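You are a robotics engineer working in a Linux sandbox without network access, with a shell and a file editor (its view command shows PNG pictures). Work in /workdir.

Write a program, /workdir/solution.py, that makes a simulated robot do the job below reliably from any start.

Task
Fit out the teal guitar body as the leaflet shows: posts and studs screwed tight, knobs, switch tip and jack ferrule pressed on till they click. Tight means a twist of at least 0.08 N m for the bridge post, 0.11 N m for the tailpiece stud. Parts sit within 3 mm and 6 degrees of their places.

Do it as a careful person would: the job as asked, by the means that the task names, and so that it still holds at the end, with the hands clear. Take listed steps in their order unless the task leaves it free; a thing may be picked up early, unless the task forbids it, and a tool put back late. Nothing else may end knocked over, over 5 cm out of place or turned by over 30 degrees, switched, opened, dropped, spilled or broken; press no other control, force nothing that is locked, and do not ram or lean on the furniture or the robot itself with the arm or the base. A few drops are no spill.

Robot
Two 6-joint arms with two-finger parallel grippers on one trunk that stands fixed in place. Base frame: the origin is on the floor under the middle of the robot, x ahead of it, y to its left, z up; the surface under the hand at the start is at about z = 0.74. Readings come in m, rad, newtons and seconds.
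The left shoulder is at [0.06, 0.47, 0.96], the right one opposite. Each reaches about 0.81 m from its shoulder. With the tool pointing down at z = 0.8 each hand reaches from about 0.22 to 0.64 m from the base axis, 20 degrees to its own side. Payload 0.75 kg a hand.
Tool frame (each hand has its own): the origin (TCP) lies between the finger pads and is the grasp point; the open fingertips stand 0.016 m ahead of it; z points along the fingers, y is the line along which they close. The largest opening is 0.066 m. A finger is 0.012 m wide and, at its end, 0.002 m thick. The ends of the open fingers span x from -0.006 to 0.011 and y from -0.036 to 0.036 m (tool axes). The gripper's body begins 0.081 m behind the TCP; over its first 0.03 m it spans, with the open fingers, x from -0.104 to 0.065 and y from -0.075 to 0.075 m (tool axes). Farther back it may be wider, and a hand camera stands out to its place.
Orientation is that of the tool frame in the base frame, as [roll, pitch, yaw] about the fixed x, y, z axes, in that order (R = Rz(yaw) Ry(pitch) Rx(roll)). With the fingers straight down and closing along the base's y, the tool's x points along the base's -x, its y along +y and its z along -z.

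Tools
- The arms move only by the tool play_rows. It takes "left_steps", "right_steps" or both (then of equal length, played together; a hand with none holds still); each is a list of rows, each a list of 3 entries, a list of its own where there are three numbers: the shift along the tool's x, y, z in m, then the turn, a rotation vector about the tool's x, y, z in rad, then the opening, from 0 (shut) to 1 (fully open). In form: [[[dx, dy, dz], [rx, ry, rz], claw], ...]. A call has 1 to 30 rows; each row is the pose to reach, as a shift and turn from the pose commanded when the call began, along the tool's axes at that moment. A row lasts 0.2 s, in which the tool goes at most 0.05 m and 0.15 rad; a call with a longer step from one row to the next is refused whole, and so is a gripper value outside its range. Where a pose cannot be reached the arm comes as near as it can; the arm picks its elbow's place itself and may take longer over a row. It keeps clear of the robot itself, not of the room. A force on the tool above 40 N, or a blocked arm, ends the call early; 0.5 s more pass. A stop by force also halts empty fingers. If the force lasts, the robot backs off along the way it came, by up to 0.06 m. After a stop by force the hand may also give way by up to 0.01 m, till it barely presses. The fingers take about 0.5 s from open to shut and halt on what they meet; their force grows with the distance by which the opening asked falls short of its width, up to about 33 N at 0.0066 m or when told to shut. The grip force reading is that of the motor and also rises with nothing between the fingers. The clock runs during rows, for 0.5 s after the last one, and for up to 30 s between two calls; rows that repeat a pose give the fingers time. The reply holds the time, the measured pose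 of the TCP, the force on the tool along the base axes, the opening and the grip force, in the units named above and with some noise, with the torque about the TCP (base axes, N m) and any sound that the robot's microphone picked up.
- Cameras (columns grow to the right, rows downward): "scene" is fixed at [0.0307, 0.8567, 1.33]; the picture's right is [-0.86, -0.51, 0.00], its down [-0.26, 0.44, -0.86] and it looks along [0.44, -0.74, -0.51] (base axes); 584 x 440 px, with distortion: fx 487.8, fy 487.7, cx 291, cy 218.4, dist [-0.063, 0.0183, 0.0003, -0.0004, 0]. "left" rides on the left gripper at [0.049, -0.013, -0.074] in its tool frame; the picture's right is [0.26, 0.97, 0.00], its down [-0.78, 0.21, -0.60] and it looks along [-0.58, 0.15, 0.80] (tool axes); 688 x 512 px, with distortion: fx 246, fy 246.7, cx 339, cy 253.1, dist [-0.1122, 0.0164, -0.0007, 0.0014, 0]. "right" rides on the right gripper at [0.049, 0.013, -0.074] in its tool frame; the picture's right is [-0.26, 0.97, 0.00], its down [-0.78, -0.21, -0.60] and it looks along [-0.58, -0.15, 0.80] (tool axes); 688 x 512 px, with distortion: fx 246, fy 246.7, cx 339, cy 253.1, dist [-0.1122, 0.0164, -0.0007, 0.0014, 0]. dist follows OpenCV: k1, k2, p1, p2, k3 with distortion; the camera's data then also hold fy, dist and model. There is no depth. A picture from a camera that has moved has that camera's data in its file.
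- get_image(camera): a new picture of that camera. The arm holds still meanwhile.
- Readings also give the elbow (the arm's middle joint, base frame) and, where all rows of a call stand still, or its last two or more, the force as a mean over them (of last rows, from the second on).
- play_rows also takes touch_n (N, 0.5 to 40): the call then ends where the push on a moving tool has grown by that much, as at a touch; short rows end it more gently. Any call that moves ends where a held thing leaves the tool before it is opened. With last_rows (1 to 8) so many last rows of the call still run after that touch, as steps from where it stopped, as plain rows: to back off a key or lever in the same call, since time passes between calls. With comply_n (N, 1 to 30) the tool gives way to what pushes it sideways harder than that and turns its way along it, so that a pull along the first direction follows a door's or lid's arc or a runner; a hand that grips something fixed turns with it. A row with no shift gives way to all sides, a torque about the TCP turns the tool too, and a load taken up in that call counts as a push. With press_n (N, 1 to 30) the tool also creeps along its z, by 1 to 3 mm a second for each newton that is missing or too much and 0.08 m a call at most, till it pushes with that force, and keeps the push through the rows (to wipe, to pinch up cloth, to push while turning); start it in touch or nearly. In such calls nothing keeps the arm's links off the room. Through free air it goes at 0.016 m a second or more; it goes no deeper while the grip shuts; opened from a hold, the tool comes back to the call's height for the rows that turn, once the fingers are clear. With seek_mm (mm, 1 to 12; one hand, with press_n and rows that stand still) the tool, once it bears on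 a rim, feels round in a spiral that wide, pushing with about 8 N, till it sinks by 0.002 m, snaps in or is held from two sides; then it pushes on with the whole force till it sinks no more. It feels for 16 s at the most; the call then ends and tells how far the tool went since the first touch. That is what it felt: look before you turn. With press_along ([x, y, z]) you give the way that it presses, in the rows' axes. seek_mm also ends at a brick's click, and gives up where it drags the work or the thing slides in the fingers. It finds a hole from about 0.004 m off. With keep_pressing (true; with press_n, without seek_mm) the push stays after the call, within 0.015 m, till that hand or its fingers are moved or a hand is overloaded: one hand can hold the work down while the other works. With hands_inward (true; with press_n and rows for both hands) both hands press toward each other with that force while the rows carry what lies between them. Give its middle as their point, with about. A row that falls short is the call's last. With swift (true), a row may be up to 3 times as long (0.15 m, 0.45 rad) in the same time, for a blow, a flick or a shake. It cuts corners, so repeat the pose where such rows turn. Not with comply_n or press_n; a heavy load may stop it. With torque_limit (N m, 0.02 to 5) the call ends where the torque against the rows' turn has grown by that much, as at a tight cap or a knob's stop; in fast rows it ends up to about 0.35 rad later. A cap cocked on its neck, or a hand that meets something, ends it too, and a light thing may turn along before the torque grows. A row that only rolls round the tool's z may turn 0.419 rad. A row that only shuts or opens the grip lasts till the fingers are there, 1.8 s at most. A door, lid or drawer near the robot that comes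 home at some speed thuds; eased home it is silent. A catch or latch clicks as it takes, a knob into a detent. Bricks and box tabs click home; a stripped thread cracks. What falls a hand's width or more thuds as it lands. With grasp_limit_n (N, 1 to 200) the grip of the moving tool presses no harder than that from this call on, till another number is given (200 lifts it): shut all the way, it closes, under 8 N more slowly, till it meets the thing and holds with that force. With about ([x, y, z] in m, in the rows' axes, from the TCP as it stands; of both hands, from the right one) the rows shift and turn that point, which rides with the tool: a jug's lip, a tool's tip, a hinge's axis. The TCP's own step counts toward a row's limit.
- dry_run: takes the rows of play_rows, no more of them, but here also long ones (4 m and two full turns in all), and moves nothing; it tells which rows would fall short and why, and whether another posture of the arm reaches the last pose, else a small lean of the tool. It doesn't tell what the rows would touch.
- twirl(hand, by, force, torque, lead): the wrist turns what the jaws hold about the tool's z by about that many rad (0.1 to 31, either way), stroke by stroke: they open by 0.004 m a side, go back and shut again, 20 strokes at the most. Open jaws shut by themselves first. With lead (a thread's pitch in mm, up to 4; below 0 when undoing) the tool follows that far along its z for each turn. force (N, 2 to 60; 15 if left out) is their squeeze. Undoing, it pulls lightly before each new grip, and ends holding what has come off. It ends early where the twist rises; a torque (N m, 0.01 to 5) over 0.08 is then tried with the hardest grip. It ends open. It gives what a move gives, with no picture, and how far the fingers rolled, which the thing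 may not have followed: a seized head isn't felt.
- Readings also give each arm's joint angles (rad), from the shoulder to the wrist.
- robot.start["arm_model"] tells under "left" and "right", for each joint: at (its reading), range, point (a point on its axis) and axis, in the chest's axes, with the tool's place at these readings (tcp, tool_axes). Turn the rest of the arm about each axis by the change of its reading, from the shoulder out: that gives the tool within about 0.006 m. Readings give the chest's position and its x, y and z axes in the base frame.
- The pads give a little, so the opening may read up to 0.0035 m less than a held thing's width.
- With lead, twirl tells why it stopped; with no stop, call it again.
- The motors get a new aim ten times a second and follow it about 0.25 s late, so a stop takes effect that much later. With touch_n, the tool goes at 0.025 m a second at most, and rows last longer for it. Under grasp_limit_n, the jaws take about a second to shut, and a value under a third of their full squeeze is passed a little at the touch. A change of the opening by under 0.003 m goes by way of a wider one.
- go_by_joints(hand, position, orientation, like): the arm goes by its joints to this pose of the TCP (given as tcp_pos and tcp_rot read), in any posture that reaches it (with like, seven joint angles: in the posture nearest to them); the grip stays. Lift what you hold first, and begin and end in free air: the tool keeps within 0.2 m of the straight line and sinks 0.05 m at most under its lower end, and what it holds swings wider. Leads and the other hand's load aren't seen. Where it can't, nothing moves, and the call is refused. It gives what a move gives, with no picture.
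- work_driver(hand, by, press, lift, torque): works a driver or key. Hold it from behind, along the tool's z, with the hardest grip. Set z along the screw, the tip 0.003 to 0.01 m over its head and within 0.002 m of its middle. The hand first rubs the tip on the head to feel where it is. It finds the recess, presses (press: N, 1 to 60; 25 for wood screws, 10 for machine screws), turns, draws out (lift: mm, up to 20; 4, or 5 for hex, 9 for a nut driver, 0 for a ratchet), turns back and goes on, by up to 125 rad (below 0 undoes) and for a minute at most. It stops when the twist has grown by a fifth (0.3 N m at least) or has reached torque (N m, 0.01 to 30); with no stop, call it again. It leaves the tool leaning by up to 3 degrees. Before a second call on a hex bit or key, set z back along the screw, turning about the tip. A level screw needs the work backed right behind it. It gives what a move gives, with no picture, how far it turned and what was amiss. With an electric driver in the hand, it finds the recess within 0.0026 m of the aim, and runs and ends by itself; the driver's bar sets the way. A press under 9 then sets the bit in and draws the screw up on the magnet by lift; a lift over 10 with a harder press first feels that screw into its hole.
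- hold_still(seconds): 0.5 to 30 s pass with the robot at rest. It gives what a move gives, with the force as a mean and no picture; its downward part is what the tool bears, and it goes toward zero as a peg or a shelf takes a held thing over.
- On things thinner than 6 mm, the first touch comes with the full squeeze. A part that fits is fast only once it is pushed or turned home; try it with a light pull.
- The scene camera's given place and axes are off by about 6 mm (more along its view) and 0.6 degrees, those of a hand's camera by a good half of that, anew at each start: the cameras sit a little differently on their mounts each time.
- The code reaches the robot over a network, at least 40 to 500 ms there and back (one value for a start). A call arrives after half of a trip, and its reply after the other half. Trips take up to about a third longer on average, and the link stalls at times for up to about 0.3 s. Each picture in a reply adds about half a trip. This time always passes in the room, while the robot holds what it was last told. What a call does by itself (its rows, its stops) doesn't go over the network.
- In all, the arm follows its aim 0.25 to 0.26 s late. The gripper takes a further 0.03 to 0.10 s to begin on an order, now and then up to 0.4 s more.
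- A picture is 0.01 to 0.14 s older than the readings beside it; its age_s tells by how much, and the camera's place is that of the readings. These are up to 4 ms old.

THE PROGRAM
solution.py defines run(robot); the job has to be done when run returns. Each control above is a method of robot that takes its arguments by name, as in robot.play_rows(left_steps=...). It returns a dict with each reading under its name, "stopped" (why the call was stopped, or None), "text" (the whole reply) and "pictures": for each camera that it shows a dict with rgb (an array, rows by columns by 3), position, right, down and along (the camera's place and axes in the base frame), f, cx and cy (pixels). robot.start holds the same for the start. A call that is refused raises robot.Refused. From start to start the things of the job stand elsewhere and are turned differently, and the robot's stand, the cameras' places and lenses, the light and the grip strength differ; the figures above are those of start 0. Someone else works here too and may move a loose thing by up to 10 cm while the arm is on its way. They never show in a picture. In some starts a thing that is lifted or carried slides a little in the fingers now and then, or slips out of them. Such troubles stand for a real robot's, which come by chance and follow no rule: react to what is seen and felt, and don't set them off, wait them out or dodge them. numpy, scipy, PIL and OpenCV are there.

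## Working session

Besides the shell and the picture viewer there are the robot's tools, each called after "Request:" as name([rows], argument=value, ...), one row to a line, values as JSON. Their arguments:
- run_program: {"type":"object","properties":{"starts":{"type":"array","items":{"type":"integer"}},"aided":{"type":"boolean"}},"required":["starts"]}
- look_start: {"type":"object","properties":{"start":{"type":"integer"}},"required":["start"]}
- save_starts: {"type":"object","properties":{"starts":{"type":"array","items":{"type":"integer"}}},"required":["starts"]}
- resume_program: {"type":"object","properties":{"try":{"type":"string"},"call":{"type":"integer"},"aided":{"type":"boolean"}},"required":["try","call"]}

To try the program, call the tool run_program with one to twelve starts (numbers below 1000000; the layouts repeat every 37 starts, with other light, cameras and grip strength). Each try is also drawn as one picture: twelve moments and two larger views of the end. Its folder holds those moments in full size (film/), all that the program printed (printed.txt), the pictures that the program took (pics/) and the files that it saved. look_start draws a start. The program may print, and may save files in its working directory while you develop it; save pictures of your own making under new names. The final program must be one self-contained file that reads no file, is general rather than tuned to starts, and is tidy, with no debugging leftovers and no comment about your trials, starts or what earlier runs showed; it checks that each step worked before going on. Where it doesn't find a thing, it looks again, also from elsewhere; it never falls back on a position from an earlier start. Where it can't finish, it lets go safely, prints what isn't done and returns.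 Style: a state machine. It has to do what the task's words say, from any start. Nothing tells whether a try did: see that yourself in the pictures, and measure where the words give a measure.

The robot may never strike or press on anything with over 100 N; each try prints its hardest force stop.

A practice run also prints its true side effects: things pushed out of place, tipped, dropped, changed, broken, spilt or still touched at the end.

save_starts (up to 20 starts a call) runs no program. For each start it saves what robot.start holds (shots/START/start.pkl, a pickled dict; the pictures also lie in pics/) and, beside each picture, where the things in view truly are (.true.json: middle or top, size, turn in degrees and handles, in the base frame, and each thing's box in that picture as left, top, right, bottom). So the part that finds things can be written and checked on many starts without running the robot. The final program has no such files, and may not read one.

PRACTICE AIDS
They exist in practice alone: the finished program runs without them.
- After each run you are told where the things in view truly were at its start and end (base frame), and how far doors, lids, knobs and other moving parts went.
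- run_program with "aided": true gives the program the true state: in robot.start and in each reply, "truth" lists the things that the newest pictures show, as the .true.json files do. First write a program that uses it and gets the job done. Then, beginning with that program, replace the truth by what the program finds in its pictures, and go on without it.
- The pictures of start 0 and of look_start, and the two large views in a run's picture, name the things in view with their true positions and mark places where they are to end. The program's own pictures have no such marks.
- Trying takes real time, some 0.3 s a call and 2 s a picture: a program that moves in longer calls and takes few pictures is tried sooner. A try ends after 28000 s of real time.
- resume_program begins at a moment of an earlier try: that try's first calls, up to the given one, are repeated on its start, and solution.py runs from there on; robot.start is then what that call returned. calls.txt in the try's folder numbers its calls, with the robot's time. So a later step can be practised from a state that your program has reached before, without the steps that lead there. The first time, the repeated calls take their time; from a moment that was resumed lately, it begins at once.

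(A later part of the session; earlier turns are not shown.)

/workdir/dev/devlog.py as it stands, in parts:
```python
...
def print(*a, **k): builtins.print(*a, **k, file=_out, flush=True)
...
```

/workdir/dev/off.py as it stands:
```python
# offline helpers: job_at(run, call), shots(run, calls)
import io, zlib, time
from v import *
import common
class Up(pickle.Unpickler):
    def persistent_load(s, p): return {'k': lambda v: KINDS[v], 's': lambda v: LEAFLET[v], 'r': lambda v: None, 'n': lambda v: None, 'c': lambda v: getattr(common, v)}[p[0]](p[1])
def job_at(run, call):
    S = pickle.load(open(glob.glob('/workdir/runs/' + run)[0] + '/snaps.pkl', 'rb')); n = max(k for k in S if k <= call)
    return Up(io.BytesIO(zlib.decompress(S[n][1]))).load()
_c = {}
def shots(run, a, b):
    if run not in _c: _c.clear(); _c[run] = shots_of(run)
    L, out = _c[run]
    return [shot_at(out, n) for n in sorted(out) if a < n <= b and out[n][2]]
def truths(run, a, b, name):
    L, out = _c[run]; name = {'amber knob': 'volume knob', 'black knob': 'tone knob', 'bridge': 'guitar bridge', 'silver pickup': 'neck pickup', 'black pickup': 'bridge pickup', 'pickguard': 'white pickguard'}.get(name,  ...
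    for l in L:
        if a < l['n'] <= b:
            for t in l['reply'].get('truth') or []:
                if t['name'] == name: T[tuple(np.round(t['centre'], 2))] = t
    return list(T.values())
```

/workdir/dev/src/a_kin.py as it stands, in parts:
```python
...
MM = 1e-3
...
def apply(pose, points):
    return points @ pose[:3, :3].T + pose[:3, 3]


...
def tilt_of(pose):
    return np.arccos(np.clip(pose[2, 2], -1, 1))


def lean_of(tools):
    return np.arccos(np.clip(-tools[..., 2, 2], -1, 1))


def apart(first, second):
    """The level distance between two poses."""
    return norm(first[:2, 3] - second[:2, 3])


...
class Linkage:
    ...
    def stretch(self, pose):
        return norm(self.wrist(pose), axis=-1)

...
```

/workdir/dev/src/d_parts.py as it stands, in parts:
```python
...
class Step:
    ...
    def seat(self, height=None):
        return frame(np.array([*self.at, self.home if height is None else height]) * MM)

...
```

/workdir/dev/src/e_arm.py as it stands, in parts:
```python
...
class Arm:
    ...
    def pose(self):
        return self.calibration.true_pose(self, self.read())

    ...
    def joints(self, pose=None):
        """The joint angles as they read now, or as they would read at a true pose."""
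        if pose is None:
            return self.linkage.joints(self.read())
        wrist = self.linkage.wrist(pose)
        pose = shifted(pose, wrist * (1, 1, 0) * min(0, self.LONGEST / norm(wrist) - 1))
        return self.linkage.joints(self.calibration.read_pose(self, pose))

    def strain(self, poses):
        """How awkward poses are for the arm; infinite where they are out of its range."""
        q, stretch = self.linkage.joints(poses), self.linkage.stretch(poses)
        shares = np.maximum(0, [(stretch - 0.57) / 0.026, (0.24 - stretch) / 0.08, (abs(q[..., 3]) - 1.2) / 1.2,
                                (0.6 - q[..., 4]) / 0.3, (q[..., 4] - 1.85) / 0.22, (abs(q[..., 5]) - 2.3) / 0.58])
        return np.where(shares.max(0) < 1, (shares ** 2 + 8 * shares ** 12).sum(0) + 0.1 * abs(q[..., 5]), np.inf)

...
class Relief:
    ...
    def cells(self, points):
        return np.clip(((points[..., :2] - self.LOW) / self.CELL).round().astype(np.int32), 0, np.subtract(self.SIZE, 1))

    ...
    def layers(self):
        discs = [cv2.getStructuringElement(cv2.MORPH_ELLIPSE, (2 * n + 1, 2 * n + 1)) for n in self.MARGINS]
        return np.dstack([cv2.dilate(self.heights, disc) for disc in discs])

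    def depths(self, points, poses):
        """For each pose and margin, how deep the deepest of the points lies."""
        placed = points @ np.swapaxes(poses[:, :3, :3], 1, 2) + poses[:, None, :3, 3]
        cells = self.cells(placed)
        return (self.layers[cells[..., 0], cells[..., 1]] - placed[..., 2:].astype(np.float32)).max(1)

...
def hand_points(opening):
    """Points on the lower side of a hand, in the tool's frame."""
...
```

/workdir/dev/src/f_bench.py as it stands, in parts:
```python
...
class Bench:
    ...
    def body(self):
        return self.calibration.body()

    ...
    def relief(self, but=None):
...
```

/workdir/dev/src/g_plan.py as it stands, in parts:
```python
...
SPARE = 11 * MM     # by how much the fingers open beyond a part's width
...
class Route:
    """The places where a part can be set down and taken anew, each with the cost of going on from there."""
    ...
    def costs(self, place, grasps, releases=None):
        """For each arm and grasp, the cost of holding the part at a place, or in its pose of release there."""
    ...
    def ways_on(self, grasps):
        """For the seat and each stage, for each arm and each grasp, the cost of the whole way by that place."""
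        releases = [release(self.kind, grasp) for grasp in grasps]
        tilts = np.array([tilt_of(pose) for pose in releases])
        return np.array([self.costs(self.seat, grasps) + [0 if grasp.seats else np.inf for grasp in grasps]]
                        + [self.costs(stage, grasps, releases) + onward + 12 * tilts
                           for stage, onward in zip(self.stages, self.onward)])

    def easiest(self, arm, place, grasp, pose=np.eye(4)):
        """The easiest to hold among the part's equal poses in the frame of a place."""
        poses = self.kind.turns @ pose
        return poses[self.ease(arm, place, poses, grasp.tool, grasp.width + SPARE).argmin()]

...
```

```bash
cd /workdir/dev; cat src/f_bench.py; cat devlog.py
```

```text
# ---------------------------------------------------------------- what is known of the bench

@dataclass(eq=False)
class Part:
    kind: Kind
    pose: np.ndarray
    step: Step = None       # set once the part is in its seat
    fast: bool = False      # whether it is home there
    sure: bool = False      # whether its loose pose was made out from several sides

    @property
    def middle(self):
        return apply(self.pose, self.kind.middle)

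    @property
    def top(self):
        return np.concatenate(self.solids())[:, 2].max()

    def solids(self):
        return list(self.kind.shape.solids(self.pose))


def tidied(kind, pose):
    """An almost upright pose made level; a lying round part turned so that its y is level."""
    if tilt_of(pose) < 0.1:
        return frame(apply(pose, kind.middle) - kind.middle, rot_z(yaw_of(pose)))
    if kind.period:
        return pose
    return frame(pose[:3, 3], rot_z(np.arctan2(pose[1, 2], pose[0, 2])) @ rot_y(tilt_of(pose)))


class Bench:
    """The body, the parts and the fixtures, as the cameras have found them."""

    # The kinds that are laid out on each side. Those of a group look alike.
    SIDES = {"left": ([GUARD], [WASHER], [VOLUME_KNOB, TONE_KNOB, FERRULE], [TIP]),
             "right": ([RACK], [RING], [BRIDGE, TAILPIECE], [BLACK_PICKUP, SILVER_PICKUP], [POST, STUD])}
    WRONG_COLOUR = 0.15

    def __init__(self, robot):
        self.readings = dict(robot.start)
        self.calibration = Calibration(frame((0.47, 0.08, FACE), rot_z(-np.pi / 2)))
        self.arms = [Arm(robot, self.readings, self.calibration, name) for name in self.SIDES]
        self.parts, self.decoys = [], []
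        self.fixtures = []      # convex clouds of points

    @property
    def body(self):
        return self.calibration.body()

    def missing(self, kind):
        return max(1, sum(step.kind is kind for step in LEAFLET)) - sum(part.kind is kind for part in self.parts)

    def floors(self, points):
        """The height of the table or of the body's face under some points."""
        return np.where(depth_in_body(apply(inverse(self.body), points)) > 0, FACE, TABLE)

    def reach(self, point):
        """The nearer arm, and a pose that points at a point as steeply as that arm can."""
        arm = min(self.arms, key=lambda each: norm(point - each.linkage.shoulder))
        beyond = norm((point - arm.linkage.shoulder)[:2]) - 0.584
        return arm, arm.over(point, lean=max(0, beyond) / (arm.linkage.HAND + FINGERTIP))

    def solids(self, but=None):
        return [solid for part in self.parts if part is not but for solid in part.solids()]

    def relief(self, but=None):
        relief = Relief()
        relief.fill(apply(self.body, BODY.rim * MM), FACE)
        for pocket in POCKETS:
            relief.fill(apply(self.body, np.c_[pocket, np.zeros(4)] * MM), FACE - POCKET_DEPTH * MM)
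        for solid in [*BODY.solids(self.body), *self.fixtures, *self.solids(but)]:
            relief.add(solid)
        return relief

    def add_leaflet(self, shots):
        stand = find_leaflet(shots, self.body)
        self.fixtures.append(apply(stand, np.array(list(product((0, 150), (-214, 214), [3]))) * MM))
        for up in range(0, 300, 15):
            strip = [on_leaflet(*corner) - (5 * MM, 0, 0) for corner in product((-217, 217), (up, up + 15))]
            self.fixtures.append(apply(stand, np.array(strip)))

    def learn(self, arm, fit):
        """Improves the calibration by a fit of the body. All that was placed by means of the old one moves along."""
        old, new = copy(self.calibration), self.calibration
        new.learn(arm, arm.read(), inverse(arm.pose) @ fit.pose, fit.information)

        def drift(point):
            if self.floors(point[None])[0] == FACE:
                return new.body() @ inverse(old.body())
            seer = self.arms[int(point[1] < 0)]
            tool = seer.over(np.array([min(point[0], 0.56), point[1], 0.9]))
            change = new.true_pose(seer, tool) @ inverse(old.true_pose(seer, tool))
            return twisted(np.eye(4), np.r_[(apply(change, point) - point)[:2], 0, 0, 0, yaw_of(change)], point)

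        for part in self.parts + self.decoys:
            part.pose = drift(part.middle) @ part.pose
        self.fixtures = [apply(drift(solid.mean(0)), solid) for solid in self.fixtures]

    def find_body(self, arm):
        """Finds the body with an arm whose errors are not known yet."""
        fit = search_body(arm.look(), self.body, arm.pose[:3, 3])
        if fit.support > 0.7:
            self.learn(arm, fit)
        return fit.support > 0.7

    def look(self, arm, reaches=(4, 2.5, 1.5, 1.5)):
        """Takes a shot, and improves the calibration by what it shows of the body, which may have been nudged."""
        shot, pivot = arm.look(), arm.pose[:3, 3]
        clear = shot.without([solid for solid in self.solids() if solid[:, 2].max() > FACE])
        prior = np.linalg.inv(25 * self.calibration.doubt(arm, arm.read()))
        fit = fit_shape([clear], BODY, self.body, prior, reaches, pivot)
        if fit.support < 0.65 and fit.length > 200:
            moved = search_shape([clear], BODY, self.body, looseness((5, 5, 0.3), (0.1, 0.1, 1.5)), 0.75, 20)
            if moved.support < 0.5:
                moved = search_body(clear, self.body, pivot)
            if moved.support > max(0.7, fit.support + 0.2) and moved.length > 200:
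                self.calibration.loosen_body(5 * MM + apart(moved.pose, self.body))
                fit = fit_shape([clear], BODY, moved.pose, prior, reaches, pivot)
        if fit.support > 0.65 and fit.length > 200:
            self.learn(arm, fit)
            shot.camera = arm.pose @ arm.mount
        return shot

    def doubt(self, shots, kind, pose, relief):
        """What speaks against a part at a pose: a wrong colour, and something else in its room."""
        buried, misfit = relief.buries(apply(pose, kind.filling) + 2 * MM * UP), colour_misfit(shots, kind, pose)
        return 2 * misfit + 50 * max(0, misfit - self.WRONG_COLOUR) + 2 * buried + 8 * buried ** 2

    def unexplained(self, shots, fixtures):
        """The shots without what is known already."""
        known = [*apply(self.body, np.array(BODY.walls)), *BODY.solids(self.body), *self.solids(), *fixtures]
        return [shot.without(known, 1) for shot in shots]

    def gather(self, shots, patch, kinds):
        """Adds the parts of some kinds that clearly stand where such parts are laid out."""
        relief, sightings = self.relief(), []
        rough, fine = looseness((3, 3, 1), (0.3, 0.3, 3)), looseness((1, 1, 0.3), (0.1, 0.1, 0.5))
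        for kind in kinds:
            rest = self.unexplained(shots, self.fixtures if kind.shelf == TABLE else [])
            for guess in spot_upright(rest, patch, kind, kind.shelf) + spot_upright(shots, patch, kind, kind.shelf):
                pose = fit_shape(shots, kind.shape, guess, rough, (3, 2, 1.5)).pose
                fits = [fit_shape([shot], kind.shape, pose, fine, (3, 2, 1.5)) for shot in shots]
                support = sum(fit.support * fit.length for fit in fits) / max(80, sum(fit.length for fit in fits))
                merit = support / kind.support - self.doubt(shots, kind, pose, relief)
                if merit > 0.68:
                    sightings.append((merit, Part(kind, tidied(kind, pose))))
        for _, part in sorted(sightings, key=lambda sighting: -sighting[0]):
            if self.missing(part.kind) and all(apart(part.pose, other.pose) > 15 * MM for other in self.parts):
                self.parts.append(part)

    def weigh(self, shots, kind, guesses, evidence):
        """The credible fits of a part that may lie anyhow, best first."""
        relief, shape, fits = self.relief(), kind.shape.evened(), []
        for guess in guesses:
            fit = fit_shape(shots, shape, guess, looseness((4, 4, 6), 10), (8, 5, 3, 2, 1.5), apply(guess, kind.middle))
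            middle = apply(fit.pose, kind.middle)[None]
            perched = relief.buries(middle + UP * (self.floors(middle) + MM - middle[0, 2]))
            doubt = self.doubt(shots, kind, fit.pose, relief) + 0.2 * tilt_of(fit.pose) + 1.2 * perched
            known = any(decoy.kind is kind and norm(decoy.middle - middle) < 4 * MM
                        and decoy.pose[:3, 2] @ fit.pose[:3, 2] > 0.9 for decoy in self.decoys)
            if fit.support > 0.39 + 0.07 * doubt and fit.evidence > evidence + 2 * doubt and not known:
                fits.append((fit.evidence / (2 + doubt), fit))
        return [fit for _, fit in sorted(fits, key=lambda pair: -pair[0])]

    def suspects(self, shots, patch, kind):
        """Fits of a part that may lie anywhere, even on other things."""
        guesses, relief = [], self.relief()
        for some in (self.unexplained(shots, self.fixtures), shots):
            guesses += spot_fallen(some, kind, relief)[:70]
            guesses += [pose for floor in {TABLE, FACE, kind.shelf} for pose in spot_upright(some, patch, kind, floor)]
        return self.weigh(shots, kind, guesses, 2.8)

    def confirm(self, shot, part):
        """Corrects a loose part's pose by a close shot; tells whether it is there."""
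        kind, lying = part.kind, tilt_of(part.pose) > 0.1
        prior = looseness((3, 3, 1), 1.5 if lying else (0.3, 0.3, 2))
        shape = kind.shape.evened() if lying else kind.shape
        fit = search_shape([shot], shape, part.pose, prior, 0.85 * kind.support, 20, part.middle)
        there = (fit.support > 0.5 * kind.support if part.sure else
                 fit.support > 0.75 * kind.support and colour_misfit([shot], kind, fit.pose) < self.WRONG_COLOUR)
        if there:
            part.pose = tidied(kind, fit.pose)
        return there

    def examine(self, shots, part):
        """The fit of a part where it should sit, unless there is a clearly better one round about."""
        kind, others = part.kind, [solid for solid in self.solids(but=part) if solid[:, 2].max() > part.top + 3 * MM]
        shape = kind.shape.above((FACE - part.pose[2, 3]) / MM - 0.5)
        shots = [shot.without(others, 1) for shot in shots]
        seated = search_shape(shots, shape, part.pose, looseness((0.6, 0.6, 1), 0.7), kind.support, 4, part.middle)
        best = search_shape(shots, shape, part.pose, looseness((2.5, 2.5, 4), 6), kind.support, 25, part.middle)
        return best if best.support > seated.support + 0.1 else seated




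# ---- development hooks
import pickle, time, traceback, builtins, io, base64, zlib
np.set_printoptions(linewidth=200, suppress=True, precision=1)
_out = open('out.txt', 'w')
def print(*a, **k): builtins.print(*a, **k, file=_out, flush=True)
U = np.array([1e3] * 3 + [57.3] * 3)
KINDS = {k.name: k for gs in Bench.SIDES.values() for ks in gs for k in ks}
RESUME = None
class Log:
    def __init__(s, robot): s.r = robot; s.L = []; s.Refused = robot.Refused; s.start = robot.start; s.last = robot.start; s.tag = ''; s.npic = 0; s.n0 = 0; s.snaps = {}
    @property
    def n(s): return s.n0 + len(s.L)
    def __getattr__(s, n):
        def f(**k):
            t = time.time(); r = getattr(s.r, n)(**k)
            rr = dict(r, pictures={a: {c: d for c, d in b.items() if c != 'rgb'} for a, b in r.get('pictures', {}).items()})
            s.L.append(dict(name=n, n=s.n + 1, args=k, reply=rr, wall=time.time() - t, tag=s.tag, before={a: b for a, b in s.last.items() if a not in ('pictures', 'text', 'arm_model', 'truth')}, notes=[]))
            if 'left_tcp_pos' in r: s.last = r
            else: s.npic += 1
            extra = [l for l in r['text'].split('\n') if not l.startswith(('left_', 'right_', 'chest', 'time', 'left joints allow', 'right joints allow', 'stops so far')) and l.strip() and n != 'get_image' and 'truth' not in l]
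            if extra: print('   !#%d %s:' % (s.n, n), ' / '.join(extra)[:500].replace('; the commanded pose is now the measured one', ';M'))
            return r
        return f
    def note(s, **k):
        if s.L: s.L[-1]['notes'].append(k)
    def save(s): pickle.dump(s.L, open('log.pkl', 'wb')); pickle.dump(s.snaps, open('snaps.pkl', 'wb'))
class Pk(pickle.Pickler):
    def persistent_id(s, o):
        if isinstance(o, Kind): return ('k', o.name)
        if isinstance(o, Step): return ('s', ALL.index(o))
        if isinstance(o, Log): return ('r', 0)
        if isinstance(o, Route): return ('n', 0)
        if isinstance(o, type) and globals().get(o.__name__) is o and o.__module__ == Job.__module__: return ('c', o.__name__)
class Up(pickle.Unpickler):
    def persistent_load(s, p): return {'k': lambda v: KINDS[v], 's': lambda v: ALL[v], 'r': lambda v: LOG, 'n': lambda v: None, 'c': lambda v: globals()[v]}[p[0]](p[1])
ALL = list(LEAFLET)
def snap(job):
    job.bench.readings.pop('pictures', None); job.bench.readings.pop('truth', None); b = io.BytesIO(); Pk(b).dump(job); return zlib.compress(b.getvalue())
def wrap(cls, name, after):
    f = getattr(cls, name)
    def g(self, *a, **k):
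        r = f(self, *a, **k); after(self, r, *a, **k); return r
    setattr(cls, name, g)
def wrap_state(st):
    f = getattr(Job, st.name.lower())
    def g(self):
        global JOB
        JOB = self
        LOG.snaps.setdefault(LOG.n, (st.name, snap(self))); LOG.tag = st.name
        if st.name != 'NEXT_STEP': print(' %s #%d t%.0f' % (st.name, LOG.n, LOG.last['time']))
        r = f(self)
        if st.name == 'NEXT_STEP' and r.name in ('PLAN', 'REACH_SCREW'): print('STEP', ALL.index(self.step), self.step.kind.name, '#%d t%.0f' % (LOG.n, LOG.last['time'])); LOG.save()
        if st.name == 'SURVEY': print('  body', self.bench.calibration.state[:4] * U[:4])
        return r
    setattr(Job, st.name.lower(), g)
def lean(T): return np.degrees(np.arccos(np.clip(-T[2, 2], -1, 1)))
def hooks():
    global search_shape
    for st in State:
        if st.name != 'END': wrap_state(st)
    wrap(Bench, 'look', lambda s, r, arm, **k: LOG.note(camera=r.camera, T=arm.pose, gap=arm.gap, body=s.body, parts=[(p.kind.name, p.pose, bool(p.step)) for p in s.parts]))
    _learn = Calibration.learn
    def learn(s, arm, read, seen, info):
        d = (s.body() @ inverse(seen) - s.true_pose(arm, read))[:3, 3] / MM; _learn(s, arm, read, seen, info); print('   cal#%d' % LOG.n, d)
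    Calibration.learn = learn
    _ss = search_shape
    def search_shape(shots, shape, pose, *a, **k):
        f = _ss(shots, shape, pose, *a, **k); nm = [n for n, kk in KINDS.items() if kk.shape.corners is shape.corners]
        print('   fit#%d %.2f' % (LOG.n, f.support), twist_between(pose, f.pose) * U); LOG.note(kind=nm[0] if nm else None, pose=f.pose, guess=pose, support=f.support); return f
    wrap(Bench, 'gather', lambda s, r, shots, patch, kinds: [print('   missing', kind.name) for kind in kinds if s.missing(kind)])
    def weighed(s, r, shots, kind, guesses, ev):
        D = []
        for f in r:
            if all(norm(apply(f.pose, kind.middle) - apply(g.pose, kind.middle)) > .01 or f.pose[:3, 2] @ g.pose[:3, 2] < .9 for g in D): D.append(f)
        print('   weigh#%d' % LOG.n, ' '.join('e%.0f/%.2f(%d,%d,%d)t%d' % (f.evidence, f.support, *(apply(f.pose, kind.middle) / MM), np.degrees(tilt_of(f.pose))) for f in D[:3]), truth(JOB, r and apply(r[0].pose, kind.middle)[:2].tolist()))
        if r: LOG.note(kind=kind.name, pose=r[0].pose, support=r[0].support)
    wrap(Bench, 'weigh', weighed)
    wrap(Route, 'first_grasp', lambda s, r, fu: print('   plan', r[0].name, 'cost %.1f gcost %.1f lean %.0f seats %d' % (r[2], r[1].cost, lean(r[1].tool), r[1].seats), apply(r[1].tool, PAD_END) / MM, 'places', len(s.stages), 'width %.0f' % (r[1].width / MM)))
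    def dest(s, r, arm, hold, seats):
        P = r[0].pose @ r[1]; print('   dest', int(r[0] is s.seat), P[:3, 3] / MM, 'tilt %.0f lean %.0f cost %.1f stretch %.3f' % (np.degrees(tilt_of(P)), lean(P @ inverse(hold)), s.ease(arm, r[0], r[1][None], inverse(hold), arm.gap + SPARE)[0], arm.linkage.stretch(P @ inverse(hold))))
    wrap(Route, 'destination', dest)
    def show(tag): return lambda s, r, *a, **k: print('    %s%s' % (tag, np.array(a, float)), (s.error() * U)[[0, 1, 2, 5]], 'F', s.arm.reading('contact_force').round().astype(int))
    wrap(Load, 'sink', show('sink')); wrap(Load, 'stir', show('stir'))
    wrap(Load, 'settle', lambda s, r, *a: print('    settled#%d' % LOG.n, r))
    _insp = Load.inspect
    def inspect(s):
        h = s.hold; r = _insp(s); print('   inspect', r, twist_between(h, s.hold) * U); return r
    Load.inspect = inspect
    wrap(Arm, 'roll', lambda s, r, a, *aa, **k: print('    roll#%d %.2f' % (LOG.n, a), not r, (JOB.load.error() * U)[:3], 'tip', -s.miss(JOB.load.goal(JOB.load.level), FINGERTIP * UP)[:3] / MM, 'lvl %.1f gap %.1f lag %.1f T %.2f' % (JOB.load.level, s.gap / MM, rot_vector((inverse(s.read()) @ s.command)[:3, :3])[2] * 1e3, s.reading('wrist_torque')[2]), 'Fz %d' % s.reading('contact_force')[2], truth(JOB)))
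    wrap(Arm, 'grip', lambda s, r, o, **k: o < MM and print('    gap %.1f' % (s.gap / MM), s.reading('grip_force')))
    wrap(Arm, 'travel', lambda s, r, goal, *a: print('    travel#%d' % LOG.n, s.miss(goal)[:3] / MM, 'gap %.1f' % (s.gap / MM)))
def run(robot):
    global LOG
    LOG = Log(robot); t = time.time(); hooks(); job = None
    try:
        if RESUME:
            LOG.n0, st, blob = pickle.loads(base64.b64decode(RESUME)); job = Up(io.BytesIO(zlib.decompress(blob))).load()
            job.bench.readings.update({k: v for k, v in robot.start.items() if k != 'pictures'}); resumed(job)
            if st not in ('NEXT_STEP', 'PLAN', 'SEARCH', 'SCRUTINISE', 'WITHDRAW'): job.route = Route(job.bench, job.part, job.step)
            job.run(State[st])
        else: job = Job(LOG); job.run()
    except Exception: print(traceback.format_exc()[-1500:]); builtins.print(traceback.format_exc()[-400:])
    finally:
        LOG.save(); m = 'calls %d pics %d sim %.0f wall %.0f cpu %.0f mem %d left %s' % (LOG.n, LOG.npic, LOG.last['time'], time.time() - t, time.process_time(), __import__('resource').getrusage(0).ru_maxrss // 1024, [ALL.index(s) for s in job.steps_left()] if job else '?'); print(m); builtins.print(m)
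def resumed(job): pass
TN = {'amber knob': 'volume knob', 'black knob': 'tone knob', 'bridge': 'guitar bridge', 'silver pickup': 'neck pickup', 'black pickup': 'bridge pickup', 'pickguard': 'white pickguard'}
def truth(job, c=None):
    c = c or (job.bench.body @ job.step.seat())[:2, 3]; n = job.step.kind.name
    T = [t for l in LOG.L[:-4:-1] for t in l['reply'].get('truth') or [] if t['name'] == TN.get(n, n) and norm(np.array(t['centre'][:2]) - c) < .025]
    return 'yaw %d tilt %d foot %d' % (T[0]['yaw'], T[0]['tilt'], T[0]['foot_top_z'][0] * 1e3 + .5) if T else ''
```

```bash
cd /workdir/dev; cat common.py | head -30; cat > t15.py <<'EOF'
from off import *
run,call=sys.argv[1],int(sys.argv[2])
job=job_at(run,call); b=job.bench
loose=[p for p in b.parts if p.kind is job.step.kind and not p.step]
part=min(loose,key=lambda p:apart(p.pose,b.body@job.step.seat()))
print([ (p.middle/MM,np.degrees(tilt_of(p.pose))) for p in loose], np.degrees(np.arctan2(part.pose[1,2],part.pose[0,2])))
R=Route(b,part,job.step)
G=R.grasps
take=R.costs(R.start,G)
order=np.argsort((take+[g.cost for g in G]).min(0))[:25]
W=R.ways_on([G[n] for n in order])
for k,n in enumerate(order):
    g=G[n]; a=take[:,n].argmin(); arm=b.arms[a]
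    T=part.pose@R.easiest(arm,R.start,g)@g.tool
    pts=hand_points(g.width+SPARE)
    d=R.relief.depths(pts,T[None])[0]/MM
    P=apply(T,pts); c=R.relief.cells(P); dd=R.relief.layers[c[:,0],c[:,1],0]-P[:,2]; w=dd.argmax()
    print(arm.name,'take %.1f g %.1f on %.1f'%(take[a,n],g.cost,W[:,a,k].min()),'relLean %.0f lean %.0f w %.0f'%(np.degrees(lean_of(g.tool)),np.degrees(lean_of(T)),g.width/MM),'strain %.1f'%arm.strain(T),'str %.3f'%arm.linkage.stretch(T),arm.linkage.joints(T).round(2).tolist(),d,pts[w]/MM,P[w]/MM)
EOF
python3 t15.py 023_start18 78; python3 t15.py 023_start18 184
```

```text
import glob
from util import *
for f in sorted(glob.glob('/workdir/dev/src/*.py')): exec(compile(open(f).read(),f,'exec'))
np.set_printoptions(linewidth=200,suppress=True,precision=2)
def read_pose(r,h): return frame(r[h+'_tcp_pos'],Rotation.from_euler('xyz',r[h+'_tcp_rot']).as_matrix())
def draw(shot,items,scale=2,crop=None,mask=False):
    im=shot.rgb.copy()
    if mask: im[shot.free==0]=im[shot.free==0]//2+np.array([60,0,0],np.uint8)
    x0,y0=0,0
    if crop is not None:
        x0,y0,x1,y1=[int(v) for v in crop]; im=np.pad(im,((400,400),(400,400),(0,0)))[y0+400:y1+400,x0+400:x1+400]
    im=np.ascontiguousarray(cv2.resize(im,None,fx=scale,fy=scale,interpolation=cv2.INTER_CUBIC))
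    for k,(shape,pose) in enumerate(items):
        for u,v in visible_edges(shot,shape,pose)[1]:
            cv2.circle(im,(int(round(((u-x0+.5)*scale-.5)*16)),int(round(((v-y0+.5)*scale-.5)*16))),10 if scale>1.5 else 4,[(255,0,0),(0,255,0),(255,0,255),(0,0,255)][k%4],-1,cv2.LINE_AA,4)
    return im
def blank_fingers(S,T,g): S.free=without_hand(S,T,g).free
[(array([ 276.65, -331.9 ,  754.24]), np.float64(0.0)), (array([655.73, -90.75, 750.89]), np.float64(58.73996510406178))] 81.71815514024279
right take 25.6 g 8.0 on 29.8 relLean 88 lean 33 w 8 strain 5.7 str 0.595 [0.5, 1.24, 0.58, 0.31, 0.82, -1.01] [ 2.47  2.47 14.4  14.4 ] [ 8.5 11.3 16. ] [640.25 -98.66 737.53]
right take 41.6 g 1.0 on 30.5 relLean 96 lean 40 w 19 strain 1.1 str 0.590 [0.47, 1.22, 0.65, 0.53, 0.71, -1.2] [ 5.62  5.62  5.62 22.12] [ 35.  78. -72.] [ 551.46 -139.81  779.38]
right take 39.4 g 4.0 on 30.5 relLean 96 lean 40 w 19 strain 0.8 str 0.589 [0.47, 1.21, 0.68, 0.54, 0.71, -1.21] [ 3.71  3.71  3.71 20.21] [ 35.  78. -72.] [ 550.61 -141.17  781.29]
right take 40.4 g 5.0 on 30.5 relLean 96 lean 40 w 19 strain 1.9 str 0.592 [0.47, 1.23, 0.63, 0.52, 0.73, -1.19] [3.59 3.59 3.59 4.53] [ 35.  78. -72.] [ 554.7  -141.72  781.41]
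right take 40.8 g 5.0 on 30.5 relLean 96 lean 40 w 19 strain 0.6 str 0.586 [0.48, 1.2, 0.71, 0.54, 0.69, -1.22] [ 5.36  5.36  5.36 21.86] [ 35.  78. -72.] [ 547.2  -139.54  779.64]
right take 45.6 g 1.0 on 30.5 relLean 96 lean 40 w 19 strain 0.7 str 0.587 [0.46, 1.21, 0.69, 0.55, 0.69, 1.91] [ 9.96  9.96 23.22 23.22] [-35. -78. -72.] [ 550.82 -145.52  775.04]
right take 43.5 g 4.0 on 30.5 relLean 96 lean 40 w 19 strain 0.6 str 0.586 [0.46, 1.2, 0.71, 0.56, 0.69, 1.9] [ 8.04  8.04 21.3  21.3 ] [-35. -78. -72.] [ 549.98 -146.88  776.96]
right take 43.8 g 5.0 on 30.5 relLean 96 lean 40 w 19 strain 0.9 str 0.589 [0.46, 1.22, 0.67, 0.55, 0.71, 1.91] [ 7.92  7.92  8.35 21.18] [-35. -78. -72.] [ 554.06 -147.43  777.08]
right take 45.1 g 5.0 on 30.5 relLean 96 lean 40 w 19 strain 0.5 str 0.584 [0.47, 1.19, 0.74, 0.57, 0.67, 1.89] [ 9.69 22.37 22.95 22.95] [-35. -78. -72.] [ 546.57 -145.25  775.31]
right take 46.7 g 4.0 on 30.5 relLean 96 lean 40 w 8 strain 0.5 str 0.585 [0.46, 1.2, 0.72, 0.57, 0.68, -1.25] [11.33 11.33 11.33 11.76] [ 35.  78. -72.] [ 550.1  -149.12  773.67]
right take 44.7 g 7.0 on 30.5 relLean 96 lean 40 w 8 strain 0.4 str 0.584 [0.46, 1.19, 0.74, 0.57, 0.68, -1.26] [9.41 9.41 9.41 9.84] [ 35.  78. -72.] [ 549.26 -150.48  775.59]
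right take 45.2 g 7.0 on 29.8 relLean 88 lean 33 w 8 strain 3.4 str 0.594 [0.48, 1.23, 0.6, 0.32, 0.81, 2.11] [ 7.84  7.84 11.53 11.53] [-108.    0.  -72.] [ 611.41 -232.91  763.7 ]
right take 44.8 g 8.0 on 30.5 relLean 96 lean 40 w 8 strain 0.6 str 0.587 [0.45, 1.21, 0.7, 0.56, 0.7, -1.25] [9.3  9.3  9.3  9.72] [ 35.  78. -72.] [ 553.34 -151.02  775.7 ]
right take 52.0 g 1.0 on 29.3 relLean 80 lean 35 w 19 strain 1.2 str 0.591 [0.61, 1.21, 0.65, -0.19, 0.69, -0.52] [11.21 14.3  24.9  24.9 ] [ 68.  35. -64.] [ 572.78 -151.56  773.79]
right take 45.1 g 8.0 on 29.8 relLean 88 lean 33 w 8 strain 1.6 str 0.591 [0.49, 1.22, 0.64, 0.33, 0.79, 2.11] [ 9.56 13.26 13.26 13.26] [-108.    0.  -72.] [ 607.98 -231.39  761.98]
right take 49.6 g 4.0 on 29.3 relLean 80 lean 35 w 19 strain 0.8 str 0.589 [0.61, 1.2, 0.67, -0.19, 0.69, -0.52] [ 9.16  9.16 12.26 22.86] [ 68.  35. -64.] [ 571.45 -152.12  775.84]
right take 49.7 g 4.0 on 29.8 relLean 88 lean 33 w 8 strain 5.8 str 0.595 [0.48, 1.25, 0.58, 0.32, 0.82, 2.12] [ 9.94  9.94 13.64 13.64] [-108.    0.  -72.] [ 612.22 -231.84  761.6 ]
right take 52.9 g 1.0 on 31.7 relLean 104 lean 47 w 19 strain 0.3 str 0.580 [0.44, 1.19, 0.78, 0.85, 0.63, -1.52] [16.46 16.46 16.46 16.89] [ 35.  78. -72.] [ 552.22 -146.02  768.54]
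right take 46.3 g 8.0 on 30.5 relLean 96 lean 40 w 8 strain 0.3 str 0.581 [0.46, 1.18, 0.77, 0.58, 0.66, -1.27] [11.07 11.07 11.07 27.57] [ 35.  78. -72.] [ 545.85 -148.84  773.93]
right take 51.2 g 4.0 on 31.7 relLean 104 lean 47 w 19 strain 0.3 str 0.578 [0.44, 1.18, 0.8, 0.86, 0.62, -1.53] [14.77 14.77 14.77 15.2 ] [ 35.  78. -72.] [ 551.35 -147.64  770.23]
right take 51.1 g 5.0 on 31.7 relLean 104 lean 47 w 19 strain 0.4 str 0.582 [0.43, 1.2, 0.76, 0.84, 0.64, -1.5] [14.56 14.56 14.99 14.99] [ 35.  78. -72.] [ 555.44 -148.08  770.44]
right take 51.9 g 5.0 on 29.3 relLean 80 lean 35 w 19 strain 0.6 str 0.588 [0.61, 1.19, 0.68, -0.2, 0.68, -0.5] [11.69 11.69 18.95 25.39] [ 68.  35. -64.] [ 568.7  -150.37  773.31]
right take 52.5 g 5.0 on 29.3 relLean 80 lean 35 w 19 strain 1.6 str 0.592 [0.6, 1.21, 0.63, -0.18, 0.7, -0.53] [11.37 21.97 21.97 21.97] [ 35.  78. -72.] [ 542.99 -109.15  777.53]
right take 52.7 g 5.0 on 31.7 relLean 104 lean 47 w 19 strain 0.2 str 0.576 [0.44, 1.17, 0.82, 0.87, 0.61, -1.54] [16.33 16.33 16.33 35.43] [ 35.  78. -72.] [ 547.95 -145.9   768.67]
right take 57.9 g 1.0 on 31.7 relLean 104 lean 47 w 19 strain 0.3 str 0.578 [0.43, 1.19, 0.8, 0.87, 0.62, 1.59] [21.52 21.52 21.52 42.14] [-35. -78. -72.] [ 551.93 -151.13  763.48]
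[(array([ 276.67, -331.96,  754.24]), np.float64(0.0)), (array([643.8 , -89.14, 751.73]), np.float64(58.85071667071391))] 135.41816166883996
right take 58.0 g 5.0 on 8.7 relLean 48 lean 37 w 19 strain 0.3 str 0.578 [0.64, 1.14, 0.8, -0.38, 0.62, 2.15] [10.42 14.88 14.88 24.29] [ 35. -78. -72.] [528.39 -91.09 774.58]
right take 58.1 g 5.0 on 8.7 relLean 48 lean 37 w 19 strain 0.3 str 0.581 [0.65, 1.15, 0.78, -0.39, 0.64, -0.98] [10.57 14.81 14.81 24.44] [-35.  78. -72.] [526.27 -84.21 774.43]
right take 63.4 g 0.0 on 4.4 relLean 48 lean 37 w 19 strain 0.2 str 0.578 [0.66, 1.13, 0.81, -0.4, 0.62, -0.96] [16.   16.   16.   22.75] [-14.4  41.  -38. ] [575.52 -88.23 769.  ]
right take 63.6 g 0.0 on 8.7 relLean 48 lean 37 w 19 strain 0.3 str 0.575 [0.64, 1.12, 0.84, -0.4, 0.6, 2.17] [16.07 16.07 16.07 22.47] [ 24.6 -41.  -38. ] [574.64 -85.36 768.93]
right take 64.9 g 0.0 on 3.6 relLean 44 lean 38 w 19 strain 0.4 str 0.583 [0.68, 1.17, 0.74, -0.49, 0.7, -0.88] [17.22 17.22 17.22 22.53] [-14.4  41.  -38. ] [575.34 -84.7  767.78]
right take 65.1 g 0.0 on 7.9 relLean 44 lean 38 w 19 strain 0.4 str 0.580 [0.67, 1.15, 0.78, -0.49, 0.68, 2.26] [17.45 17.45 17.45 21.49] [ 24.6 -41.  -38. ] [574.58 -81.8  767.55]
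right take 60.6 g 5.0 on 21.3 relLean 56 lean 38 w 19 strain 0.2 str 0.572 [0.6, 1.11, 0.87, -0.12, 0.51, -1.24] [13.07 14.83 14.83 16.6 ] [-14.4  41.  -38. ] [581.18 -96.55 771.93]
right take 61.3 g 5.0 on 21.3 relLean 56 lean 38 w 19 strain 0.3 str 0.571 [0.59, 1.1, 0.88, -0.11, 0.5, 1.88] [13.69 14.56 14.56 16.32] [-35. -78. -72.] [ 556.08 -167.95  771.31]
right take 65.8 g 1.0 on 21.3 relLean 56 lean 38 w 19 strain 0.3 str 0.569 [0.59, 1.1, 0.9, -0.11, 0.49, 1.89] [18.17 18.17 19.93 19.93] [  5.1 -41.  -38. ] [ 585.12 -112.33  766.83]
right take 65.9 g 1.0 on 8.7 relLean 48 lean 37 w 19 strain 0.2 str 0.579 [0.65, 1.14, 0.8, -0.4, 0.62, -0.97] [18.43 18.43 18.43 18.43] [-14.4  41.  -38. ] [578.03 -89.95 766.57]
right take 66.0 g 1.0 on 21.3 relLean 56 lean 38 w 19 strain 0.2 str 0.570 [0.6, 1.1, 0.89, -0.13, 0.5, -1.23] [18.44 18.44 18.44 20.2 ] [  5.1  41.  -38. ] [ 586.24 -115.1   766.56]
right take 66.0 g 1.0 on 8.7 relLean 48 lean 37 w 19 strain 0.3 str 0.576 [0.64, 1.13, 0.83, -0.39, 0.6, 2.16] [18.49 18.49 18.49 18.49] [ 24.6 -41.  -38. ] [577.14 -87.09 766.51]
right take 67.0 g 0.0 on 3.0 relLean 40 lean 38 w 19 strain 1.0 str 0.590 [0.7, 1.22, 0.65, -0.56, 0.79, -0.83] [18.64 18.64 18.64 22.8 ] [-14.4  41.  -38. ] [575.35 -81.24 766.36]
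right take 67.1 g 0.0 on 3.2 relLean 40 lean 38 w 19 strain 0.7 str 0.587 [0.69, 1.19, 0.7, -0.56, 0.77, 2.32] [19.03 19.03 19.03 23.1 ] [ 24.6 -41.  -38. ] [574.72 -78.34 765.97]
right take 63.8 g 4.0 on 21.3 relLean 56 lean 38 w 19 strain 0.3 str 0.567 [0.59, 1.09, 0.92, -0.12, 0.48, 1.89] [16.19 16.19 17.95 21.52] [  5.1 -41.  -38. ] [ 583.78 -113.07  768.81]
right take 63.8 g 4.0 on 8.7 relLean 48 lean 37 w 19 strain 0.2 str 0.577 [0.65, 1.13, 0.82, -0.4, 0.62, -0.97] [16.44 16.44 16.44 16.44] [-14.4  41.  -38. ] [576.57 -90.36 768.56]
right take 66.9 g 1.0 on 7.3 relLean 40 lean 38 w 19 strain 0.8 str 0.588 [0.69, 1.2, 0.69, -0.56, 0.77, 2.31] [18.79 21.34 21.34 28.39] [  5.1 -41.  -38. ] [581.25 -98.97 766.21]
right take 64.0 g 4.0 on 8.7 relLean 48 lean 37 w 19 strain 0.2 str 0.575 [0.64, 1.12, 0.84, -0.4, 0.6, 2.17] [16.5  16.5  16.5  23.23] [ 24.6 -41.  -38. ] [575.68 -87.5  768.5 ]
right take 64.0 g 4.0 on 21.3 relLean 56 lean 38 w 19 strain 0.2 str 0.568 [0.6, 1.09, 0.9, -0.13, 0.49, -1.23] [16.46 16.46 18.23 21.73] [  5.1  41.  -38. ] [ 584.9  -115.84  768.54]
right take 63.2 g 5.0 on 7.3 relLean 40 lean 38 w 19 strain 1.1 str 0.590 [0.69, 1.21, 0.66, -0.55, 0.79, 2.29] [14.8  15.19 17.74 24.8 ] [ 35. -78. -72.] [528.   -79.17 770.2 ]
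right take 69.7 g 1.0 on 7.3 relLean 40 lean 38 w 19 strain 1.3 str 0.591 [0.7, 1.23, 0.64, -0.55, 0.79, -0.84] [20.95 20.95 20.95 20.95] [-14.4  41.  -38. ] [577.77 -82.99 764.05]
right take 65.7 g 5.0 on 7.3 relLean 40 lean 38 w 19 strain 2.6 str 0.593 [0.7, 1.23, 0.61, -0.54, 0.81, -0.85] [15.74 15.74 17.35 17.35] [-35.  78. -72.] [526.48 -72.19 769.26]
right take 69.7 g 1.0 on 28.7 relLean 64 lean 40 w 19 strain 0.4 str 0.566 [0.55, 1.09, 0.93, 0.25, 0.45, -1.61] [21.77 21.77 21.77 22.83] [ 35.  78. -72.] [ 558.2  -170.83  763.23]
right take 66.1 g 5.0 on 28.7 relLean 64 lean 40 w 19 strain 0.4 str 0.568 [0.55, 1.09, 0.91, 0.24, 0.47, -1.6] [18.2 18.2 18.2 18.2] [ 35.  78. -72.] [ 560.51 -170.48  766.8 ]
right take 67.3 g 4.0 on 7.3 relLean 40 lean 38 w 19 strain 0.9 str 0.590 [0.7, 1.21, 0.66, -0.56, 0.79, -0.83] [18.99 18.99 18.99 23.15] [-14.4  41.  -38. ] [576.22 -83.06 766.01]
```

```bash
cd /workdir/dev; sed -n '/^STEP 13/,/^STEP 14/p' ../runs/023_start16/out.txt | grep -v 'cal#' | cut -c1-220 | head -90; python3 v.py 023_start16 820,846,852,899,903,930 1.0 3 300
```

```text
STEP 13 switch tip #816 t1407
 PLAN #816 t1407
   plan left cost 4.2 gcost 0.0 lean 0 seats 1 [0. 0. 6.] places 18 width 10
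 APPROACH #818 t1412
    travel#819 [-3.4  1.7 -1.4] gap 33.9
   fit#820 0.40 [-0.  -2.5  0.  -0.   0.   0. ]
 SEARCH #820 t1415
   weigh#837 e8/0.70(406,276,746)t93 e7/0.66(407,276,745)t58 e6/0.60(406,276,749)t48 
 SCRUTINISE #837 t1430
   weigh#850 e10/0.82(407,277,746)t91 e6/0.60(408,277,744)t46 e5/0.55(408,277,748)t125 
 PLAN #850 t1460
   plan left cost 12.7 gcost 0.0 lean 48 seats 0 [ 2.2 -0.   9.6] places 18 width 10
 APPROACH #850 t1460
    travel#852 [ 2.7 -1.5  0.4] gap 33.9
   fit#853 0.64 [ 0.3 -0.4 -0.4  0.2 -0.5 -0.6]
 TAKE #853 t1473
    sink[9.] [-2.5  1.6  8.   0.3] F [-6  2  2]
    sink[4.] [-0.9  1.2  3.2 -0.2] F [-8  2  4]
    sink[0.2] [-0.9  0.9  1.8 -0.1] F [-9  4  8]
    sink[0.2] [-0.6  0.5  1.9 -0.1] F [-8  4 10]
    sink[0.2] [-0.4  0.3  1.8  0.1] F [-14   6  12]
    sink[0.2] [-0.4  0.3  1.9  0.1] F [-14   6  14]
    sink[0.2] [-0.1  0.1  1.9  0.4] F [-16   8  17]
    sink[0.2] [-0.   0.   1.9  0.4] F [-12   6  16]
    sink[0.2] [-0.   0.   1.8  0.4] F [-10   5  17]
    sink[0.2] [-0.   0.   1.8  0.4] F [-10   6  18]
    settled#863 True
   !#864 play_rows: stopped in row 1 (left hand): the force on the tool passed its limit at 40 N (the readings are from after the stop);M
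    gap 17.3 0.1
 SEARCH #867 t1487
   weigh#884 e8/0.71(406,276,746)t94 e7/0.67(406,276,746)t61 e6/0.64(405,276,748)t50 
 SCRUTINISE #884 t1503
   weigh#897 e9/0.77(406,276,746)t91 e5/0.57(407,276,744)t48 e5/0.54(407,276,746)t101 
 PLAN #897 t1534
   plan left cost 24.5 gcost 1.0 lean 56 seats 0 [3.3 0.  6.8] places 18 width 10
 APPROACH #897 t1534
    travel#898 [ 2.5 -1.8  1. ] gap 33.9
   fit#899 0.81 [ 0.1  0.  -0.9 -0.1  0.3  1.2]
 TAKE #899 t1540
    travel#900 [ 0.1  0.4 -1. ] gap 21.0
    sink[9.] [-2.2  0.7  8.  -0.1] F [-6  3  4]
    sink[4.] [-2.1  0.7  3.6 -0.1] F [-8  2  4]
    sink[0.2] [-1.3  0.1  3.4 -0.3] F [-6  4 13]
    sink[0.2] [-1.3  0.1  3.4 -0.3] F [-9  5 16]
    sink[0.2] [-1.3  0.1  3.3 -0.4] F [-16   8  20]
    sink[3.8] [-1.3  0.   3.4 -0.4] F [-8  3 11]
    settled#906 False
    gap 9.4 21.8
 CARRY #907 t1550
   dest 0 [418.8 298.5 740.8] tilt 11 lean 45 cost 9.6 stretch 0.419
    travel#908 [-0.4  0.5 -0.4] gap 9.6
   fit#909 0.85 [ 0.2  0.6 -0.1  1.3 -0.7 -0.1]
   inspect True [ 0.7  0.2 -0.  -0.  -0.   0.3]
 SET_DOWN #909 t1555
    sink[5.] [-0.6 -0.4  5.7  0.3] F [0 0 3]
    sink[2.] [-0.4  0.7  1.3  0.2] F [-3  2  3]
    sink[-0.7] [-0.2  0.8  0.8 -0. ] F [-5  5  9]
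    sink[-1.7] [ 0.1  0.6  0.9 -0.2] F [-7  5 11]
    sink[-3.] [ 0.4  0.5  0.8 -0.1] F [-7  5 14]
 SEARCH #917 t1563
   weigh#934 e6/0.60(418,298,747)t177 e4/0.51(418,298,748)t0 
 SCRUTINISE #934 t1578
   weigh#947 e5/0.59(418,298,749)t0 
 PLAN #947 t1609
   plan left cost 4.2 gcost 0.0 lean 0 seats 1 [0. 0. 6.] places 18 width 10
 APPROACH #947 t1609
    travel#948 [ 0.1 -0.1  0.1] gap 33.9
   fit#949 0.72 [-0.2  0.1  0.4  0.  -0.  -0. ]
 TAKE #949 t1615
    sink[9.] [ 0.9 -0.1  9.   0. ] F [ 1 -1  3]
    sink[4.] [ 1.2 -0.3  4.3  0.2] F [2 0 3]
    sink[0.2] [-0.4  0.3 -0.3 -0.2] F [-3  1  1]
    settled#952 True
    gap 9.4 22.4
 CARRY #953 t1620
   dest 0 [339.6  -4.  785. ] tilt 0 lean 0 cost 0.0 stretch 0.557
    travel#954 [0.9 0.8 0.2] gap 9.4
   fit#955 0.97 [-0.2  0.3  0.5  2.8  1.6 -0. ]
   inspect True [-0.3  0.3 -0.5 -0.   3.2 -0.1]
   dest 0 [339.6  -4.  785. ] tilt 0 lean 3 cost 0.0 stretch 0.544
    travel#956 [ 0.2  1.6 -0.7] gap 9.4
   fit#957 0.98 [-0.   0.   0.1  0.  -0.  -0. ]
   inspect True [-0.  0. -0. -0.  0.  0.]
 SET_DOWN #957 t1626
    sink[5.] [-0.3 -1.2  6.3  0.1] F [-1  1  2]
    sink[2.] [ 0.5 -1.3  3.1  0.1] F [0 0 2]
    sink[-0.7] [ 0.6 -0.1 -0.1  0.1] F [-1  3  4]
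 PLAN #963 t1632
   plan right cost 0.2 gcost 0.0 lean 0 seats 1 [0. 0. 6.] places 18 width 10
 APPROACH #965 t1636
```

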